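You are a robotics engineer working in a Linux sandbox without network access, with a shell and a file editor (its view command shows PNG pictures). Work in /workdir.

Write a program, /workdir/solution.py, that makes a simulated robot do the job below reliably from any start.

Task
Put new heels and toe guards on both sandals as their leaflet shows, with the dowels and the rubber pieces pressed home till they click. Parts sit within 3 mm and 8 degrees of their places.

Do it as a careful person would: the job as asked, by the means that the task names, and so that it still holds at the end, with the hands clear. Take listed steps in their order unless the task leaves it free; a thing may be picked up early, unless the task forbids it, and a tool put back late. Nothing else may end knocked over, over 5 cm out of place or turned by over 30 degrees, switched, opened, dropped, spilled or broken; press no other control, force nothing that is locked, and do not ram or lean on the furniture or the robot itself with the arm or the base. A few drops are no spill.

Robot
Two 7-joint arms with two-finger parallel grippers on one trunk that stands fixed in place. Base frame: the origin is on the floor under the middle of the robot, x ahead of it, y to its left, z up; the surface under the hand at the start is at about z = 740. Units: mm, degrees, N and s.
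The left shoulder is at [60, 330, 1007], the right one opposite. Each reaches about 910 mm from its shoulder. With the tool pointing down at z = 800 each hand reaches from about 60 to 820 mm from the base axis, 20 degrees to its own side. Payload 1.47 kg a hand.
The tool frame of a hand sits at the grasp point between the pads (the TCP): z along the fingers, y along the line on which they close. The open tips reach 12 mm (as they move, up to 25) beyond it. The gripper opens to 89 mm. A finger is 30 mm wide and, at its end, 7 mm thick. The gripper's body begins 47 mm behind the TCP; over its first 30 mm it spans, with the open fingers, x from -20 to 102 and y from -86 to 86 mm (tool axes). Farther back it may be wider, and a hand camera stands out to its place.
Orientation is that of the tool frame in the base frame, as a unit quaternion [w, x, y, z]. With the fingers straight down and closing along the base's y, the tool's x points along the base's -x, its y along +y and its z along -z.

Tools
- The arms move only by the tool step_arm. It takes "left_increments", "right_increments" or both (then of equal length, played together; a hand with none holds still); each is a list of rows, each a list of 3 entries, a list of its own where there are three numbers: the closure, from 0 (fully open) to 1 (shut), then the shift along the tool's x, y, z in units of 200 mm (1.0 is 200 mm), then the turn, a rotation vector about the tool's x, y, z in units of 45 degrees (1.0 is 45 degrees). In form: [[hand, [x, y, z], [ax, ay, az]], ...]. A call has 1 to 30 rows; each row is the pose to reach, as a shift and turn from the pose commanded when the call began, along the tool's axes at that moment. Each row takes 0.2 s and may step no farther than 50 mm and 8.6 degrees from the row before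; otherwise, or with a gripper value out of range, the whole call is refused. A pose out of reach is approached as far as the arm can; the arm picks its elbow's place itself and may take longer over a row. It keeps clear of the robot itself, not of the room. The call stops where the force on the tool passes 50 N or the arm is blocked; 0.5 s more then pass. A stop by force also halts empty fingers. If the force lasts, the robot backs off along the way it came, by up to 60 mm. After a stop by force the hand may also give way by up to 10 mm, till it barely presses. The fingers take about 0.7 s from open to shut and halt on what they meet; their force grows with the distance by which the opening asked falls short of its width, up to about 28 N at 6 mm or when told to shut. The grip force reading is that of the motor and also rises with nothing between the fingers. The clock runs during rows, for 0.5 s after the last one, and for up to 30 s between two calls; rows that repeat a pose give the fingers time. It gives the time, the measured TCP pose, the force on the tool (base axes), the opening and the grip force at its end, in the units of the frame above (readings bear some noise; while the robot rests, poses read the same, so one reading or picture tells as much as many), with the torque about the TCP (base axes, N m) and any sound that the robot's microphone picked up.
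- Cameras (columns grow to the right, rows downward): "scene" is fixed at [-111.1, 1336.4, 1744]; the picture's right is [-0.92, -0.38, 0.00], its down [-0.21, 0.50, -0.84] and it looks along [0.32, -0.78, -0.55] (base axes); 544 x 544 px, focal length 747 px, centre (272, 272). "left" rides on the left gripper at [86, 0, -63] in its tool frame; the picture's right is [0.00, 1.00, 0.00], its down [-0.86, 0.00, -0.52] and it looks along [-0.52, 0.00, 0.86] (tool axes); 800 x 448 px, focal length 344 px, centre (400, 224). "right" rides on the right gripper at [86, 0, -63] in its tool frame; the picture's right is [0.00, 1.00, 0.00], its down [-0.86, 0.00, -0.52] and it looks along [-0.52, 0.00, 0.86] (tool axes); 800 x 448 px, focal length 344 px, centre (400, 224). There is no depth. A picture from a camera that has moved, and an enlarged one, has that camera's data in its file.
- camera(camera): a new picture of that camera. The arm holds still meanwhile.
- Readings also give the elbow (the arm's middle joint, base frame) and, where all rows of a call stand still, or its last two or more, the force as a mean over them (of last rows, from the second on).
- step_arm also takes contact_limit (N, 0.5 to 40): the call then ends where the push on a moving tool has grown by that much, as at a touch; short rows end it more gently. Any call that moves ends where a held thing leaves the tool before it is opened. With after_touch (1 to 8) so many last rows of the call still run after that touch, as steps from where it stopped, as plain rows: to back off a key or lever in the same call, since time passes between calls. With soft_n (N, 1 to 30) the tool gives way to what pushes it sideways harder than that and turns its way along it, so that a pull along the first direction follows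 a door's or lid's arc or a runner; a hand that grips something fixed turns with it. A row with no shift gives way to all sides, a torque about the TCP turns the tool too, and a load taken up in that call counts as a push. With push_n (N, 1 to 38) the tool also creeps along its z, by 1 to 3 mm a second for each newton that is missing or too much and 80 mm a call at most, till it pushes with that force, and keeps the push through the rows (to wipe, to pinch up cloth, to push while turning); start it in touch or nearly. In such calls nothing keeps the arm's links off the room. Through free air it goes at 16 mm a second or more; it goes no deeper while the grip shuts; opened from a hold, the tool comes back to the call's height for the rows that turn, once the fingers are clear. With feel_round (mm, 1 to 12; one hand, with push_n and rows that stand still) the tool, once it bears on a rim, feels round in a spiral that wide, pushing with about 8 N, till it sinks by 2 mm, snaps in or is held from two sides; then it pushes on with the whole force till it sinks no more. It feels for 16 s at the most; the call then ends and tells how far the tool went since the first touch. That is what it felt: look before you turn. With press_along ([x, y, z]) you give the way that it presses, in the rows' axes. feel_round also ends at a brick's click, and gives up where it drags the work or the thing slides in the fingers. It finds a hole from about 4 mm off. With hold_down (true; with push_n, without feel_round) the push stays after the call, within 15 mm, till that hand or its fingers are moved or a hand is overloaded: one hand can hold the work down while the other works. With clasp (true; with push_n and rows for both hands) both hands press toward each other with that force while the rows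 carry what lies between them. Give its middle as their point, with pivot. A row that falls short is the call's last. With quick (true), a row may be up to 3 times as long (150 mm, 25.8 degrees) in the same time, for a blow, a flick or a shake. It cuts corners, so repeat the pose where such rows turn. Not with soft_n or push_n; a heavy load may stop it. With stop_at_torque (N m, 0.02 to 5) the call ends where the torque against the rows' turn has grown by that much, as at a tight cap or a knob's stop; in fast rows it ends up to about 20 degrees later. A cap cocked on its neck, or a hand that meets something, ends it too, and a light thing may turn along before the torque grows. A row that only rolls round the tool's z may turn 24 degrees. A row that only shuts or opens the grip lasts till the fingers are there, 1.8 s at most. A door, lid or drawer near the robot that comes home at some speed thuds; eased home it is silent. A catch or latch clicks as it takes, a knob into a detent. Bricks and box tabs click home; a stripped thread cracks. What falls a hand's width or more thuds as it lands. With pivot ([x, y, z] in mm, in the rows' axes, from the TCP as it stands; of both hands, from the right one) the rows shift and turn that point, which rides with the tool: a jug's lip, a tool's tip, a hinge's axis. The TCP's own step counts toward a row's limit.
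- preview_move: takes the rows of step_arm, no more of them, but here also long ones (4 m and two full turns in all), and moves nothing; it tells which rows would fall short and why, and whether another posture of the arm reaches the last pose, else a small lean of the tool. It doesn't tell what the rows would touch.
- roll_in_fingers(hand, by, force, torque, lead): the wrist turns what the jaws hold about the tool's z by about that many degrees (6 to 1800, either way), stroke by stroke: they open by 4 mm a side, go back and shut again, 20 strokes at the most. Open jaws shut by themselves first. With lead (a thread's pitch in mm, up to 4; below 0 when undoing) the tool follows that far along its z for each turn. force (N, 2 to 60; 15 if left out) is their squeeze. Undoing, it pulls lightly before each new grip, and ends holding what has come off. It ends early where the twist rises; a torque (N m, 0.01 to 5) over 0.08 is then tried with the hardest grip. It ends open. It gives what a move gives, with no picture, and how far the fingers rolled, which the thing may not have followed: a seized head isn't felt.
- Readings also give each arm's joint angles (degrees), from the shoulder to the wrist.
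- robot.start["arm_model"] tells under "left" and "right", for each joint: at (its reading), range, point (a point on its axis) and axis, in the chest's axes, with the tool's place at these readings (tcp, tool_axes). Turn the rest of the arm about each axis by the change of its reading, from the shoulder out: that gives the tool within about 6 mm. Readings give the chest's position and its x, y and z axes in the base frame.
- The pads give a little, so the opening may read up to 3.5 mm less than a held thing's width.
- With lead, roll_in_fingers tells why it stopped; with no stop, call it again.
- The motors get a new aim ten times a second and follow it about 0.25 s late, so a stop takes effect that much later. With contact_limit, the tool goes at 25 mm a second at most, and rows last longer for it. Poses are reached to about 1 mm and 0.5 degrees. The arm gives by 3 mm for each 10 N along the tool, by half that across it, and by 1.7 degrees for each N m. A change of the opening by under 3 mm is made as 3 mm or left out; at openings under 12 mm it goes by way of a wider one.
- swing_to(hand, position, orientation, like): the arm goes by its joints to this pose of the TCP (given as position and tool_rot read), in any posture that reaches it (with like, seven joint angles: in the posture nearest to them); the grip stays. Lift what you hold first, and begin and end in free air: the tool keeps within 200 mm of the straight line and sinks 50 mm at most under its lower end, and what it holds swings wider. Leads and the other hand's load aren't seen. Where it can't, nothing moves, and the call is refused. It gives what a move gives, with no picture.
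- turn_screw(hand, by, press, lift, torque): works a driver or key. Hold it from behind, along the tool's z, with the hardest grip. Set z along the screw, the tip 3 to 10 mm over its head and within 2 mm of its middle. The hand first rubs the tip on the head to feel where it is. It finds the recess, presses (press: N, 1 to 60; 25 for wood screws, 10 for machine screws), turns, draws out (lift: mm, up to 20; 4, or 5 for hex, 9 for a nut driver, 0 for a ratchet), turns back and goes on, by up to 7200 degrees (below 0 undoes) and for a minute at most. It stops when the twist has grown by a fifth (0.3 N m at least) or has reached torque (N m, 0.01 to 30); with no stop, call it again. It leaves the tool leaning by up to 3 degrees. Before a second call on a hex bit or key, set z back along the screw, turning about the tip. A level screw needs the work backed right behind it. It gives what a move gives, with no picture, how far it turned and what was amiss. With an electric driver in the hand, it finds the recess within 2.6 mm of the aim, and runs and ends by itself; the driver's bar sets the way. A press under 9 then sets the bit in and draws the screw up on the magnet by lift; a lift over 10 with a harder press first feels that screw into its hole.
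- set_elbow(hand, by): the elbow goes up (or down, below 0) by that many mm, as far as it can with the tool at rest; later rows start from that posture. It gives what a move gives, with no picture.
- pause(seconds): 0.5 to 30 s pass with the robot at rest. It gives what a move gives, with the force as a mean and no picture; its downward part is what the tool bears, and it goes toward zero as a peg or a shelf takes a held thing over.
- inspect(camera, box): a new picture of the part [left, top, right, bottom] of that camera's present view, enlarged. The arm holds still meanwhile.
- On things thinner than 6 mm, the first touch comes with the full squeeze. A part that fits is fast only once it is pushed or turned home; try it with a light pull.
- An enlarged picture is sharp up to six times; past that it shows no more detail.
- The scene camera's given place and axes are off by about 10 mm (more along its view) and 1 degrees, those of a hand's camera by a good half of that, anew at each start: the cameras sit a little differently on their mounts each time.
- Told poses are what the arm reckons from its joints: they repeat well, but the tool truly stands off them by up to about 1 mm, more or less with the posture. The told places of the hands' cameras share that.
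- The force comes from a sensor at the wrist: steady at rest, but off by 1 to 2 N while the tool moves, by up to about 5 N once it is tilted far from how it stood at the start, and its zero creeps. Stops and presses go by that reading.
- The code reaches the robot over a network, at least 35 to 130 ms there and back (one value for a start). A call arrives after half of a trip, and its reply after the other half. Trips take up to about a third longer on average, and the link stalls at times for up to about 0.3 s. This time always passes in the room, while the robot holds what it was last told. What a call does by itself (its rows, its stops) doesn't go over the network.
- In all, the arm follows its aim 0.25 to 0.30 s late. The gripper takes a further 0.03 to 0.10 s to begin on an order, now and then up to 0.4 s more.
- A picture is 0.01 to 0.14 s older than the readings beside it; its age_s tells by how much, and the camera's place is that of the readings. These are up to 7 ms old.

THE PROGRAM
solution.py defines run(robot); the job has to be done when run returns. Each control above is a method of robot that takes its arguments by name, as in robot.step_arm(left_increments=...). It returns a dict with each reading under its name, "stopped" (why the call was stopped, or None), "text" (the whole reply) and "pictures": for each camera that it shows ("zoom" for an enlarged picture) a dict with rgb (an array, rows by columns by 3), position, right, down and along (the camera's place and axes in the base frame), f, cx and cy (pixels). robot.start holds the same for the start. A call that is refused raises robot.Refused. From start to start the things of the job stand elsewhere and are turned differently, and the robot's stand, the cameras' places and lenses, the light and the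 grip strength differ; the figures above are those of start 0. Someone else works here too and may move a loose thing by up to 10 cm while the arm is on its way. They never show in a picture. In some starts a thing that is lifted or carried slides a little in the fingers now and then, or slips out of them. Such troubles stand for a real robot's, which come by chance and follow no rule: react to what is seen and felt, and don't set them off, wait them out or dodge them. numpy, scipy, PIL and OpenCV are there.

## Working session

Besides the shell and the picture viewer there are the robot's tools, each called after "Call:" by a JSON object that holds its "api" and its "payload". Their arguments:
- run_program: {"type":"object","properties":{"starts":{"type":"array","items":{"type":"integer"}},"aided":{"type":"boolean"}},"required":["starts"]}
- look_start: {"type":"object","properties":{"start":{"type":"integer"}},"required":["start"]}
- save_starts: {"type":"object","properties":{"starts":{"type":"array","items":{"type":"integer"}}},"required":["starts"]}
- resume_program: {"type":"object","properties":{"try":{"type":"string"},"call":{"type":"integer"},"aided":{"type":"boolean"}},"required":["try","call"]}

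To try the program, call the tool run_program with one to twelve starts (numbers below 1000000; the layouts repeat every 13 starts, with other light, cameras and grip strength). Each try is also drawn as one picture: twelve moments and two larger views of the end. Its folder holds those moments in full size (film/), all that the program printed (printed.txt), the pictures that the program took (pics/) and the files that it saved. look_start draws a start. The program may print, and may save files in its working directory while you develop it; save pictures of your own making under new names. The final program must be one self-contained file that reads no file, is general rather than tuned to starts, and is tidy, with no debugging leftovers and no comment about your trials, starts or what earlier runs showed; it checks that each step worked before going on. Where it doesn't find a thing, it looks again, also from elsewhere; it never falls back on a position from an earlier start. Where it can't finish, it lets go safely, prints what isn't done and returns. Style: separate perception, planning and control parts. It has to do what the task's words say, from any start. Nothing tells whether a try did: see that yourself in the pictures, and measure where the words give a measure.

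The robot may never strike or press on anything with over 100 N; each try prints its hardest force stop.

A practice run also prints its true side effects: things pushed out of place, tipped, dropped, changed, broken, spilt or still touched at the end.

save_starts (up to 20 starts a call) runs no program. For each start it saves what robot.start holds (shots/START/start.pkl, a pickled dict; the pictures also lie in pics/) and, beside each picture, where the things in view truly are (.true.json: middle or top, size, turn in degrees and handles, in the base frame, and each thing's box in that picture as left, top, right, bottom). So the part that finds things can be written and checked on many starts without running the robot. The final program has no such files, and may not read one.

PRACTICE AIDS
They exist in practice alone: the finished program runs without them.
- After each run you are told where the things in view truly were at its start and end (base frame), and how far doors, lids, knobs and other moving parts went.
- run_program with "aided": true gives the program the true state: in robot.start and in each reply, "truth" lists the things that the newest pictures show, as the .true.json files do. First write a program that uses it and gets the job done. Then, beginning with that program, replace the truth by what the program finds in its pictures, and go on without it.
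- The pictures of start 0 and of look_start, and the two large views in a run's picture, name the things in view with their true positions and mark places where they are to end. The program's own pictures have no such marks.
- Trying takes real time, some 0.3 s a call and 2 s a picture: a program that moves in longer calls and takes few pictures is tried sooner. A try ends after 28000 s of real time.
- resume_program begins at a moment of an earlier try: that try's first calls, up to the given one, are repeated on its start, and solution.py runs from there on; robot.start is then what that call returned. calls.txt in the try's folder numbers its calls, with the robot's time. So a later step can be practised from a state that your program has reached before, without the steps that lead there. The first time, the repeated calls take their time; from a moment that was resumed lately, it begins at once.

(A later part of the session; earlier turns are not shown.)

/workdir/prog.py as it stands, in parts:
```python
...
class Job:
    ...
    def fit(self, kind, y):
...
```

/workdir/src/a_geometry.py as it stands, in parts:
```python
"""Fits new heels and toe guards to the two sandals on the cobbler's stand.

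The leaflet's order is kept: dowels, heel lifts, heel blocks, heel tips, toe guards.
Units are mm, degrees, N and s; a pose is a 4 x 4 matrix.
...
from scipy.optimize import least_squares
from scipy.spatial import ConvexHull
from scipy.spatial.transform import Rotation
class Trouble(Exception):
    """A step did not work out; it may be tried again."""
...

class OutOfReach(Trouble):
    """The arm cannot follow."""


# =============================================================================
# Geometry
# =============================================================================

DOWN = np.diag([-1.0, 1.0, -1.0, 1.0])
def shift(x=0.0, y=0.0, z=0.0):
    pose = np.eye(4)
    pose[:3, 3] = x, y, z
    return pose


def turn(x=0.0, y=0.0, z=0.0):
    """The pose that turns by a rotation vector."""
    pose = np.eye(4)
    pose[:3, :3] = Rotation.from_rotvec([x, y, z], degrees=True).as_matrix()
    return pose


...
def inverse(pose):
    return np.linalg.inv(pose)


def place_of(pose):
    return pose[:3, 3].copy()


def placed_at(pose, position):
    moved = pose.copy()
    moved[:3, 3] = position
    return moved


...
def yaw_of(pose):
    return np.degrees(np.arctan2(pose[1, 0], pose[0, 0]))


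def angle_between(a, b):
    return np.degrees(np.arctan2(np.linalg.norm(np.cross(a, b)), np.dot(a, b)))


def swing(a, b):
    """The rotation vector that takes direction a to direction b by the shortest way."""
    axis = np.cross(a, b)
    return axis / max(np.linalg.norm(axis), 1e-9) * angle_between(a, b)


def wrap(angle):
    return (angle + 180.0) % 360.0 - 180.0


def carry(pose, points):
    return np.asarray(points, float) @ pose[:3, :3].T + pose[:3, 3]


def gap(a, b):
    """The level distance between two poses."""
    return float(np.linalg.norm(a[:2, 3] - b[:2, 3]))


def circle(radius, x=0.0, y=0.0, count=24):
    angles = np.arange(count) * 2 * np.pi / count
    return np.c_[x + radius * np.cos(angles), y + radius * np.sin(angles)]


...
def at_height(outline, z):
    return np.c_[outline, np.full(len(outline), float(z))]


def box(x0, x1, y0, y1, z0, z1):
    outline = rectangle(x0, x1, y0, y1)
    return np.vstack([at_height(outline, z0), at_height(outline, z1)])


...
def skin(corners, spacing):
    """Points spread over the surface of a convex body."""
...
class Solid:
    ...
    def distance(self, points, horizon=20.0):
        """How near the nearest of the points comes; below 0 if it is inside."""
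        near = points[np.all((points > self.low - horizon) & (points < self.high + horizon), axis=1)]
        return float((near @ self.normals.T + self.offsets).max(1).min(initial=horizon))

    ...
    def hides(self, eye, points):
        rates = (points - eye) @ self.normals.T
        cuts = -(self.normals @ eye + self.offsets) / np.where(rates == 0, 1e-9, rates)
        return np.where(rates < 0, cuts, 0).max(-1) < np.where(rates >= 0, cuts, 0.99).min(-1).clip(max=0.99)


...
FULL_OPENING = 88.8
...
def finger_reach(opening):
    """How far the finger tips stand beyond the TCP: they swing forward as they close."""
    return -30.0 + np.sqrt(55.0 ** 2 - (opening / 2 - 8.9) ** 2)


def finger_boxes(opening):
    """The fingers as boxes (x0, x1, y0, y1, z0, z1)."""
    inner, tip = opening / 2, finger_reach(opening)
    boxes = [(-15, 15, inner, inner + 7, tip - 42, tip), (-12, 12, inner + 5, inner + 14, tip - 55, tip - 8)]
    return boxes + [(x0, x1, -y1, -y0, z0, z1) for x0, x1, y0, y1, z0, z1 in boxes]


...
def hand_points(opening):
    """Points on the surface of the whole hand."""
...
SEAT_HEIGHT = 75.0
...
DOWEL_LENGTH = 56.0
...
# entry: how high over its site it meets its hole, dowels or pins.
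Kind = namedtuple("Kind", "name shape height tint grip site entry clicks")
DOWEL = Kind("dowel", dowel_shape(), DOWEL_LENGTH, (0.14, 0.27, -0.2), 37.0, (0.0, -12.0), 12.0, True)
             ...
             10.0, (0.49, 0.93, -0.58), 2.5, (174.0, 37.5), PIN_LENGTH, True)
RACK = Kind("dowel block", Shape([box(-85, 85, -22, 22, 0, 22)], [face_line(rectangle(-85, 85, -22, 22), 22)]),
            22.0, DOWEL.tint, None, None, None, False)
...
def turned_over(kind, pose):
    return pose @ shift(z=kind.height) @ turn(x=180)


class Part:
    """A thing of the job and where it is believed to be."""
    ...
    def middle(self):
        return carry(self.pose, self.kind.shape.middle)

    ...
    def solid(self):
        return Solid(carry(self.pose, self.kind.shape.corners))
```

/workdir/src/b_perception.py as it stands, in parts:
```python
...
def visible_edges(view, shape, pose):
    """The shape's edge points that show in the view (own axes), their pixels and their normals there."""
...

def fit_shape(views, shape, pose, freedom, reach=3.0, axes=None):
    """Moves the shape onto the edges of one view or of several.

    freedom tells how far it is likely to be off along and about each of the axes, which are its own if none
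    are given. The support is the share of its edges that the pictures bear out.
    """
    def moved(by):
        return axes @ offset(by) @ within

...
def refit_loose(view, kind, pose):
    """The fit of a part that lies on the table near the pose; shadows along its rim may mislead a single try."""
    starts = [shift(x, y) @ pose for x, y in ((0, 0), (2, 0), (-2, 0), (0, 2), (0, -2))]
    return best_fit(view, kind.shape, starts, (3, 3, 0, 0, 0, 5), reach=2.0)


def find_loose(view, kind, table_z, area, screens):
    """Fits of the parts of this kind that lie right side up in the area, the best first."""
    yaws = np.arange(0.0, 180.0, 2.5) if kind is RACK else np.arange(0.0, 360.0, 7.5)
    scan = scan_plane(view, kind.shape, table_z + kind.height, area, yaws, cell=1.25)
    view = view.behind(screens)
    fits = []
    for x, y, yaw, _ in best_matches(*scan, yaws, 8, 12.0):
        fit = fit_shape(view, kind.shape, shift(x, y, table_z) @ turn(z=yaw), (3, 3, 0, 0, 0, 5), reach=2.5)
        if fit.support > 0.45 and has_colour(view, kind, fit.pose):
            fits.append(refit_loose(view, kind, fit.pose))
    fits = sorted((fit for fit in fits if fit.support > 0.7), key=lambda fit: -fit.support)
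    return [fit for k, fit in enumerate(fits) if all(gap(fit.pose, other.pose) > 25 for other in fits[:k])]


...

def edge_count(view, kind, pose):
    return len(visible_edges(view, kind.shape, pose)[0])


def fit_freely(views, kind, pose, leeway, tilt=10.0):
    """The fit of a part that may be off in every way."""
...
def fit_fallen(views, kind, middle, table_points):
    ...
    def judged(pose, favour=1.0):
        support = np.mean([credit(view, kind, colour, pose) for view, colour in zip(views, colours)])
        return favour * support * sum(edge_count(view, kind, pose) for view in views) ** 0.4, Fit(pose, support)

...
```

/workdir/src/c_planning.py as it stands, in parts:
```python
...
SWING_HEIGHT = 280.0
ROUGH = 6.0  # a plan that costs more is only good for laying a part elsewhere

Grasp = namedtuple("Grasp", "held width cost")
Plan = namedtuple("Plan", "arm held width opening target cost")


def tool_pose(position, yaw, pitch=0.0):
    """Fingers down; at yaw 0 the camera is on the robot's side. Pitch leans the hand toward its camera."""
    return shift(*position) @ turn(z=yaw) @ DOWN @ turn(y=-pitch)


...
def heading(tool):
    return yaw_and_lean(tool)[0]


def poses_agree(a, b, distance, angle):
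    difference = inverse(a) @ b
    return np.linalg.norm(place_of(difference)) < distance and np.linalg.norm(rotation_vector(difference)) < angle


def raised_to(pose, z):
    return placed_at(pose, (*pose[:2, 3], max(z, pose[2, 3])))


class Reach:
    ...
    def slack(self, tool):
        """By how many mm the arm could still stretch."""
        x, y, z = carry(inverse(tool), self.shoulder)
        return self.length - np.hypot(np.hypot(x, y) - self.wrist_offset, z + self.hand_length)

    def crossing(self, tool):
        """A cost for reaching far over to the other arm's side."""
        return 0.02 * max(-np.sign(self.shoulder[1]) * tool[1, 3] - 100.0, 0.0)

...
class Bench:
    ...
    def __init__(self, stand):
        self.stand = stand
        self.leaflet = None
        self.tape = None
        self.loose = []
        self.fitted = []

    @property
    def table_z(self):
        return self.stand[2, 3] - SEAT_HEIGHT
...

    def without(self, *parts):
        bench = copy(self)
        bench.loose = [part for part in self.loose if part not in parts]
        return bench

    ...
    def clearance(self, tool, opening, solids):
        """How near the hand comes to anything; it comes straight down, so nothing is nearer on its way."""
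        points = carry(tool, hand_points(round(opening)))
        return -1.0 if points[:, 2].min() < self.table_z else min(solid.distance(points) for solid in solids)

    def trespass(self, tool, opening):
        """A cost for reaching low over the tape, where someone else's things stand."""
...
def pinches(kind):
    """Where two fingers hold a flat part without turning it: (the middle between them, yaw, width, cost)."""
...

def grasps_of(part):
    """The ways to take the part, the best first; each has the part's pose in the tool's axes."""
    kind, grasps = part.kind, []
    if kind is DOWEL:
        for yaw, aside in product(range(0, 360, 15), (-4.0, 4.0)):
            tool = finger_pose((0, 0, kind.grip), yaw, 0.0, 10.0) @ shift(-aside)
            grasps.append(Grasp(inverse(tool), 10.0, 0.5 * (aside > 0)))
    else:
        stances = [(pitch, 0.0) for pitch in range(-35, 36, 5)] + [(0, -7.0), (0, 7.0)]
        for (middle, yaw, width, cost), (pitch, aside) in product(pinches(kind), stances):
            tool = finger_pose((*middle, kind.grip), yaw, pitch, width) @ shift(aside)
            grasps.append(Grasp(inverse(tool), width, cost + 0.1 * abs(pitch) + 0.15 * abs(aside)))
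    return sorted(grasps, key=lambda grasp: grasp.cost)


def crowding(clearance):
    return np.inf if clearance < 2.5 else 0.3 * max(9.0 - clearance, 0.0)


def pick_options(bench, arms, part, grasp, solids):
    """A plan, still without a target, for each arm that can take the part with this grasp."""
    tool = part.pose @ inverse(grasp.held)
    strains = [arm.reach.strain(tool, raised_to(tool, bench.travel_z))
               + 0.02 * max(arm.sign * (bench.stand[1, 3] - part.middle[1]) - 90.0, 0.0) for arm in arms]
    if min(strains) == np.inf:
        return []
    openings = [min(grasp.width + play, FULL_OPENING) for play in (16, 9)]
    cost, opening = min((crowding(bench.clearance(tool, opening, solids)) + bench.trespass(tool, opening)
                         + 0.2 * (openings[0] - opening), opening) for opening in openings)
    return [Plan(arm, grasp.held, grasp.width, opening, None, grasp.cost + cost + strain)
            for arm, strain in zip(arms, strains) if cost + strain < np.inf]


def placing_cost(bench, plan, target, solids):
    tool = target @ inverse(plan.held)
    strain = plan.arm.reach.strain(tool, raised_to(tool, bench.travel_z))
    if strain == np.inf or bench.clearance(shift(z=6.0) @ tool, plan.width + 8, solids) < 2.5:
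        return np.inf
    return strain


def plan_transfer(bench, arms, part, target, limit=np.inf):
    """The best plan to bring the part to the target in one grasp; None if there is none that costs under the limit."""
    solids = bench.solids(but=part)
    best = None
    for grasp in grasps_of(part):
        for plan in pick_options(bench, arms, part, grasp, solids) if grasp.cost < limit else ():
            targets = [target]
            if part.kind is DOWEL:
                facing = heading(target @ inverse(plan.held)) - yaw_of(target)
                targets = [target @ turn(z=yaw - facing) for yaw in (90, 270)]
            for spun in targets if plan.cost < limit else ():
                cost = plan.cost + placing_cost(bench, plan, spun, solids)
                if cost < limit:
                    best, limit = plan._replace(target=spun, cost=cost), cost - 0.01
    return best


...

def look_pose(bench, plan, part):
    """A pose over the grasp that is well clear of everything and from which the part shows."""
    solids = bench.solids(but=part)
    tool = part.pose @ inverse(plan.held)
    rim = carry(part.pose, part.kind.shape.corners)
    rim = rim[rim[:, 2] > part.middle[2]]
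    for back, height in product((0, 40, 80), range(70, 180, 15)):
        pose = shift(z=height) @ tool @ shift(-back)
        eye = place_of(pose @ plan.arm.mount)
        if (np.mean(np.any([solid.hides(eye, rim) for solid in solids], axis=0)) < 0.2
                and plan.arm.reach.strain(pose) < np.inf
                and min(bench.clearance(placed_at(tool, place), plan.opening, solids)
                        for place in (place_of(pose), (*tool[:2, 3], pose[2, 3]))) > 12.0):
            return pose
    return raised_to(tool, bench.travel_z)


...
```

```bash
cd /workdir; python3 - <<'EOF'
p='src/a_geometry.py'; s=open(p).read()
s=s.replace("from scipy.spatial import ConvexHull","from scipy.spatial import ConvexHull, KDTree")
s=s.replace('''class OutOfReach(Trouble):
    """The arm cannot follow."""
''','''class OutOfReach(Trouble):
    """The arm cannot follow."""


class NotToBeHad(Trouble):
    """A part is nowhere to be seen, or lies where no hand can take it."""
''')
s=s.replace('''def wrap(angle):''','''def tilt_of(pose):
    return angle_between(pose[:3, 2], (0, 0, 1))


def wrap(angle):''')
open(p,'w').write(s)

p='src/b_perception.py'; s=open(p).read()
s=s.replace('''def find_loose(''','''def fit_either_way(view, kind, pose):
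    """The fit of a part on the table near the pose; it lies upside down if that explains the edges better."""
    upright = refit_loose(view, kind, pose)
    flipped = refit_loose(view, kind, turned_over(kind, upright.pose))
    weights = [fit.support * edge_weight([view], kind, fit.pose) for fit in (upright, flipped)]
    return flipped if weights[1] > 1.03 * weights[0] else upright


def find_loose(''')
s=s.replace('''def edge_count(view, kind, pose):
    return len(visible_edges(view, kind.shape, pose)[0])


''','')
s=s.replace('''def fit_shape(''','''def edge_weight(views, kind, pose):
    """Of two fits with like support, the one that accounts for more edges is the better."""
    return sum(len(visible_edges(view, kind.shape, pose)[0]) for view in views) ** 0.4


def fit_shape(''')
s=s.replace("sum(edge_count(view, kind, pose) for view in views) ** 0.4","edge_weight(views, kind, pose)")
open(p,'w').write(s)

p='src/c_planning.py'; s=open(p).read()
s=s.replace('''ROUGH = 6.0''','''STEEPEST = 37.0  # how far a hand may lean when it takes or leaves a part
ROUGH = 6.0''')
s=s.replace('''Plan = namedtuple("Plan", "arm held width opening target cost")''','''Plan = namedtuple("Plan", "arm held width opening target cost")
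Handover = namedtuple("Handover", "giving taking plan")''')
s=s.replace('''def poses_agree(''','''def lean_of(tool):
    return 180.0 - tilt_of(tool)


def poses_agree(''')
s=s.replace('''        self.fitted = []

''','''        self.fitted = []
        self.snags = []  # poses of the tool at which taking a part has failed

''',1)
s=s.replace('''    def without(self''','''    def spare(self, kind):
        return [part for part in self.loose if part.kind is kind]

    def unfitted(self, kind):
        """How many things of this kind there must be that are not yet on the sandals."""
        return kind.count - sum(part.kind is kind for part in self.fitted)

    def is_ready(self, part):
        """Tells whether the part stands or lies the way it is to be put on."""
        return tilt_of(part.pose) < 2.0 and (part.kind is DOWEL or abs(part.pose[2, 3] - self.table_z) < 2.5)

    def without(self''')
s=s.replace('''def grasps_of(part):
    """The ways to take the part, the best first; each has the part's pose in the tool's axes."""
    kind, grasps = part.kind, []
''','''def grasps_of(kind):
    """The ways to take a part from its upper side, the best first; each has the part's pose in the tool's axes."""
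    grasps = []
''')
s=s.replace("grasps_of(part)","grasps_of(part.kind)")
s=s.replace('''def crowding(clearance):''','''def clamps(kind):
    """Every way for two fingers to hold a part: (a pose between them with its y from one to the other, width, cost)."""
    if kind is DOWEL:
        return [(shift(z=DOWEL_LENGTH / 2 + along) @ turn(z=yaw), 10.0, 0.1 * (15 - abs(along)))
                for along, yaw in product((-15, 15, -8, 8, 0), range(0, 360, 15))]
    by_rim = [(shift(*middle, kind.height / 2) @ turn(z=yaw), width, min(cost, 3.0)) for middle, yaw, width, cost in pinches(kind)]
    return by_rim + [(shift(*kind.shape.middle) @ turn(x=side), kind.height, 0.0) for side in (90, -90)]


def grasps_from_above(part):
    """The ways to take a part however it lies, the best first."""
    surface = carry(part.pose, skin(part.kind.shape.corners, 2.0))
    floor = surface[:, 2].min() + (0.7 if part.kind is DOWEL else 1.5)
    grasps = []
    for clamp, width, cost in clamps(part.kind):
        (x, y, z), middle = (part.pose @ clamp)[:3, 1], place_of(part.pose @ clamp)
        slant = np.degrees(np.arcsin(np.clip(z, -1.0, 1.0)))
        across = (surface - middle) @ (x, y, z)
        contacts = [surface[side * across > (side * across).max() - 0.04 * width] for side in (1, -1)]
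        tips = np.vstack([box(*bounds) for play in (0, 9) for bounds in finger_boxes(width + play)])
        for pitch, aside in product(range(-35, 36, 7), (0.0, -7.0, 7.0)) if abs(slant) < STEEPEST else ():
            tool = (shift(*middle) @ turn(z=np.degrees(np.arctan2(-x, y))) @ turn(x=slant) @ DOWN @ turn(y=-pitch)
                    @ shift(aside, 0, -finger_reach(width)))
            touched = [carry(inverse(tool), points) for points in contacts]
            bite = finger_reach(width) - max(points[np.abs(points[:, 0]) < 13.0, 2].min(initial=np.inf) for points in touched)
            deepest = min(7.0, (carry(tool, tips)[:, 2].min() - floor) / -tool[2, 2])
            for depth in np.arange(deepest, max(4.3 - bite, deepest - 20.0), -2.0):
                awkward = 0.1 * abs(pitch) + 0.08 * abs(slant) + 0.15 * abs(aside)
                shallow = 0.4 * max(6.5 - bite - depth, 0.0) + 0.15 * (7.0 - depth)
                grasps.append(Grasp(inverse(tool @ shift(z=depth)) @ part.pose, width, cost + awkward + shallow))
    return sorted(grasps, key=lambda grasp: grasp.cost)


def way_in(tool):
    """The direction, as near to upward as can be, from which the fingers come without brushing the part."""
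    up = np.array([0.0, 0.0, 1.0]) - tool[2, 1] * tool[:3, 1]
    return up / np.linalg.norm(up)


def crowding(clearance):''')
old=s[s.index("def pick_options("):s.index("def placing_cost(")]
new='''def pick_options(bench, arms, part, grasp, solids):
    """A plan, still without a target, for each arm that can take the part with this grasp."""
    tool = part.pose @ inverse(grasp.held)
    strains = [arm.reach.strain(tool, raised_to(tool, bench.travel_z))
               + 0.02 * max(arm.sign * (bench.stand[1, 3] - part.middle[1]) - 90.0, 0.0) for arm in arms]
    if min(strains) == np.inf or bench.clearance(tool, grasp.width, solids) < 0.6:
        return []
    options = [(np.inf, None)]
    for play in (16, 9):
        opening = min(grasp.width + play, FULL_OPENING)
        if bench.clearance(tool, opening, solids) >= 0.6:
            room = min(bench.clearance(shift(*height * way_in(tool)) @ tool, opening, solids) for height in (3.0, 30.0))
            options.append((crowding(room) + bench.trespass(tool, opening) + 0.2 * (16 - play), opening))
    cost, opening = min(options, key=lambda option: option[0])
    cost += 3.0 * sum(poses_agree(tool, snag, 12.0, 25.0) for snag in bench.snags)
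    return [Plan(arm, grasp.held, grasp.width, opening, None, grasp.cost + cost + strain)
            for arm, strain in zip(arms, strains) if cost + strain < np.inf]


'''
s=s.replace(old,new)
old=s[s.index("def plan_transfer("):s.index("def look_pose(")]
new='''def plan_placing(bench, plan, kind, site, solids):
    """The plan with the pose at the site as its target; a dowel may be turned about its axis for it."""
    targets = [site]
    if kind is DOWEL:
        facing = heading(site @ inverse(plan.held)) - yaw_of(site)
        targets = [site @ turn(z=yaw - facing) for yaw in (90, 270)]
    return min((plan._replace(target=target, cost=plan.cost + placing_cost(bench, plan, target, solids)) for target in targets),
               key=lambda option: option.cost)


def plan_transfer(bench, arms, part, site, limit=ROUGH):
    """The best plan to bring the part to the site in one grasp; None if there is none that costs under the limit."""
    solids = bench.solids(but=part)
    best = None
    for grasp in grasps_of(part.kind):
        for plan in pick_options(bench, arms, part, grasp, solids) if grasp.cost < limit else ():
            plan = plan_placing(bench, plan, part.kind, site, solids) if plan.cost < limit else plan
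            if plan.cost < limit:
                best, limit = plan, plan.cost - 0.01
    return best


def upright_hold(kind, held):
    """The part's pose in the tool's axes if the hand can set it down right side up like that; else None."""
    for pose in (held, turned_over(kind, held))[:2 if kind is DOWEL else 1]:
        if lean_of(inverse(pose)) < STEEPEST:
            return pose
    return None


def plan_rescue(bench, arms, part):
    """The best plan to pick up a part that lies badly, so that it can be set right; None if there is none."""
    solids = bench.solids(but=part)
    best, limit = None, np.inf
    for grasp in grasps_from_above(part):
        for plan in pick_options(bench, arms, part, grasp, solids) if grasp.cost < limit else ():
            if upright_hold(part.kind, plan.held) is None and plan.cost + 3.0 < limit:
                handover = plan_handover(bench, arms, plan, part.kind)
                plan = plan._replace(cost=plan.cost + (np.inf if handover is None else 3.0 + 0.3 * handover.plan.cost))
            elif upright_hold(part.kind, plan.held) is None:
                continue
            if plan.cost < limit:
                best, limit = plan, plan.cost - 0.5
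    return best


def plan_laying(bench, arms, plan, kind, site):
    """The pose on a free spot beside the stand in which to leave the part that the plan holds.

    It goes right side up, and where it can be taken well, if that can be done; or else as it hangs.
    """
    solids = bench.solids()
    held = upright_hold(kind, plan.held)
    lie = placed_at(DOWN @ plan.held, (0, 0, 0)) if held is None else inverse(held) @ plan.held
    lie = shift(z=-carry(lie, kind.shape.corners)[:, 2].min()) @ lie
    surface = carry(lie, skin(kind.shape.corners, 8.0))
    spots = [bench.stand @ shift(x, side * y, -SEAT_HEIGHT) @ turn(z=yaw)
             for x in range(-130, 171, 25) for y in (185, 205, 165) for side in (1, -1) for yaw in (0, 180, 90, 270)]
    spots.sort(key=lambda spot: gap(spot, plan.arm.aim) + 0.3 * abs(plan.arm.reach.roll(spot @ lie @ inverse(plan.held)) - 180.0))
    for wanted in (15.0, 6.0):
        for spot in spots:
            if (min(solid.distance(carry(spot, surface)) for solid in solids) > wanted
                    and placing_cost(bench, plan, spot @ lie, solids) < 1.0
                    and (held is None or wanted < 10.0 or plan_transfer(bench, arms, Part(kind, spot), site, ROUGH - 1.0))):
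                return spot @ lie
    raise Trouble("there is no free spot for the %s" % kind.name)


def standby_pose(arm, tool):
    """Where a hand waits, fingers down, before and after it leans over to meet the other."""
    return tool_pose((tool[0, 3], 230.0 * arm.sign, tool[2, 3] + 20.0), heading(tool))


def meeting_cost(arm, tool):
    standby = standby_pose(arm, tool)
    roll = abs(arm.reach.roll(standby) - 180.0 - 65.0 * arm.sign * (lean_of(tool) / 90.0) ** 2)
    if lean_of(tool) > 100.0 or roll > 150.0 or arm.reach.slack(tool) < 20.0:
        return np.inf
    return arm.reach.strain(standby) + 0.03 * lean_of(tool) + 0.02 * max(roll - 80.0, 0.0)


def swept_hand(width, opening):
    """Points on the hand as it holds something, and as it comes or goes with its fingers open."""
    return np.vstack([hand_points(round(width))] + [hand_points(round(opening)) - (0, 0, back) for back in (0, 12, 30, 60)])


def plan_handover(bench, arms, plan, kind):
    """How the other hand takes over, by its upper side, the part that the plan holds; None if it cannot."""
    giver, taker = sorted(arms, key=lambda arm: arm is not plan.arm)
    giving_hand = KDTree(swept_hand(plan.width, plan.width + 14))
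    meeting = shift(400.0, 0.0, bench.table_z + 255.0)
    best, limit = None, np.inf
    for grasp, held in product(grasps_of(kind), (plan.held, turned_over(kind, plan.held))[:2 if kind is DOWEL else 1]):
        taking, opening = held @ inverse(grasp.held), min(grasp.width + 18, FULL_OPENING)
        if grasp.cost >= limit or tilt_of(taking) < 60.0 or giving_hand.query(carry(taking, hand_points(round(opening))[::5]), distance_upper_bound=5.0)[0].min() < 5.0:
            continue
        room = giving_hand.query(carry(taking, swept_hand(grasp.width, opening)), distance_upper_bound=12.0)[0].min()
        facing = turn(*swing(taking[:3, 2] - (0, 0, 1), (0, giver.sign, 0))) @ shift(*-carry(held, kind.shape.middle))
        for giving in [meeting @ turn(y=angle) @ facing for angle in range(0, 360, 15)] if room > 5.0 else ():
            cost = grasp.cost + crowding(room - 2.0) + 0.3 * (meeting_cost(giver, giving) + meeting_cost(taker, giving @ taking))
            if cost < limit:
                best, limit = Handover(giving, giving @ taking, Plan(taker, grasp.held, grasp.width, opening, None, cost)), cost
        limit -= 0.05
    return best


'''
s=s.replace(old,new)
s+='''

def plan_close_looks(bench, arms, point, offset_yaw):
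    """An arm and two poses from which it sees what lies at the point, closely and from two sides; None if none does."""
    solids = bench.solids()
    rim = point + at_height(circle(18.0, count=12), 8.0)
    pairs = []
    for arm in arms:
        options = []
        for yaw, aside in product(np.arange(0, 360, 30) + offset_yaw, (0.0, 50.0)):
            tool = tool_pose(point, yaw, -5.0) @ shift(-aside)
            tool = raised_to(shift(z=120.0) @ tool, bench.table_z + 165.0)
            eye = place_of(tool @ arm.mount)
            cost = arm.reach.strain(tool) + arm.reach.crossing(tool) + 0.01 * aside
            if cost < np.inf and bench.clearance(tool, FULL_OPENING, solids) > 12.0:
                options.append((cost + 8.0 * np.any([solid.hides(eye, rim) for solid in solids], axis=0).mean(), eye, tool))
        for (cost, eye, tool), (other_cost, other_eye, other) in product(options, repeat=2):
            narrow = max(35.0 - angle_between(eye - point, other_eye - point), 0.0)
            turning = abs(arm.reach.roll(tool) - arm.reach.roll(arm.aim)) + abs(arm.reach.roll(other) - arm.reach.roll(tool))
            pairs.append((cost + other_cost + 0.3 * narrow + 0.002 * turning + arms.index(arm), arm, (tool, other)))
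    return min(pairs, key=lambda pair: pair[0])[1:] if pairs else None
'''
open(p,'w').write(s)
p='src/a_geometry.py'; s=open(p).read()
s=s.replace('"name shape height tint grip site entry clicks"','"name count shape height tint grip site entry clicks"')
for a,n in (("dowel",4),("heel lift",2),("heel block",2),("heel tip",2),("toe guard",2),("dowel block",1)):
    s=s.replace('Kind("%s", '%a,'Kind("%s", %d, '%(a,n))
open(p,'w').write(s)
EOF
grep -n "count" src/a_geometry.py | head -20
```

```text
108:def circle(radius, x=0.0, y=0.0, count=24):
109:    angles = np.arange(count) * 2 * np.pi / count
132:    count = max(int(round(ends[-1] / spacing)), 2)
133:    way = (np.arange(count) + 0.5) * ends[-1] / count
312:Kind = namedtuple("Kind", "name count shape height tint grip site entry clicks")
```

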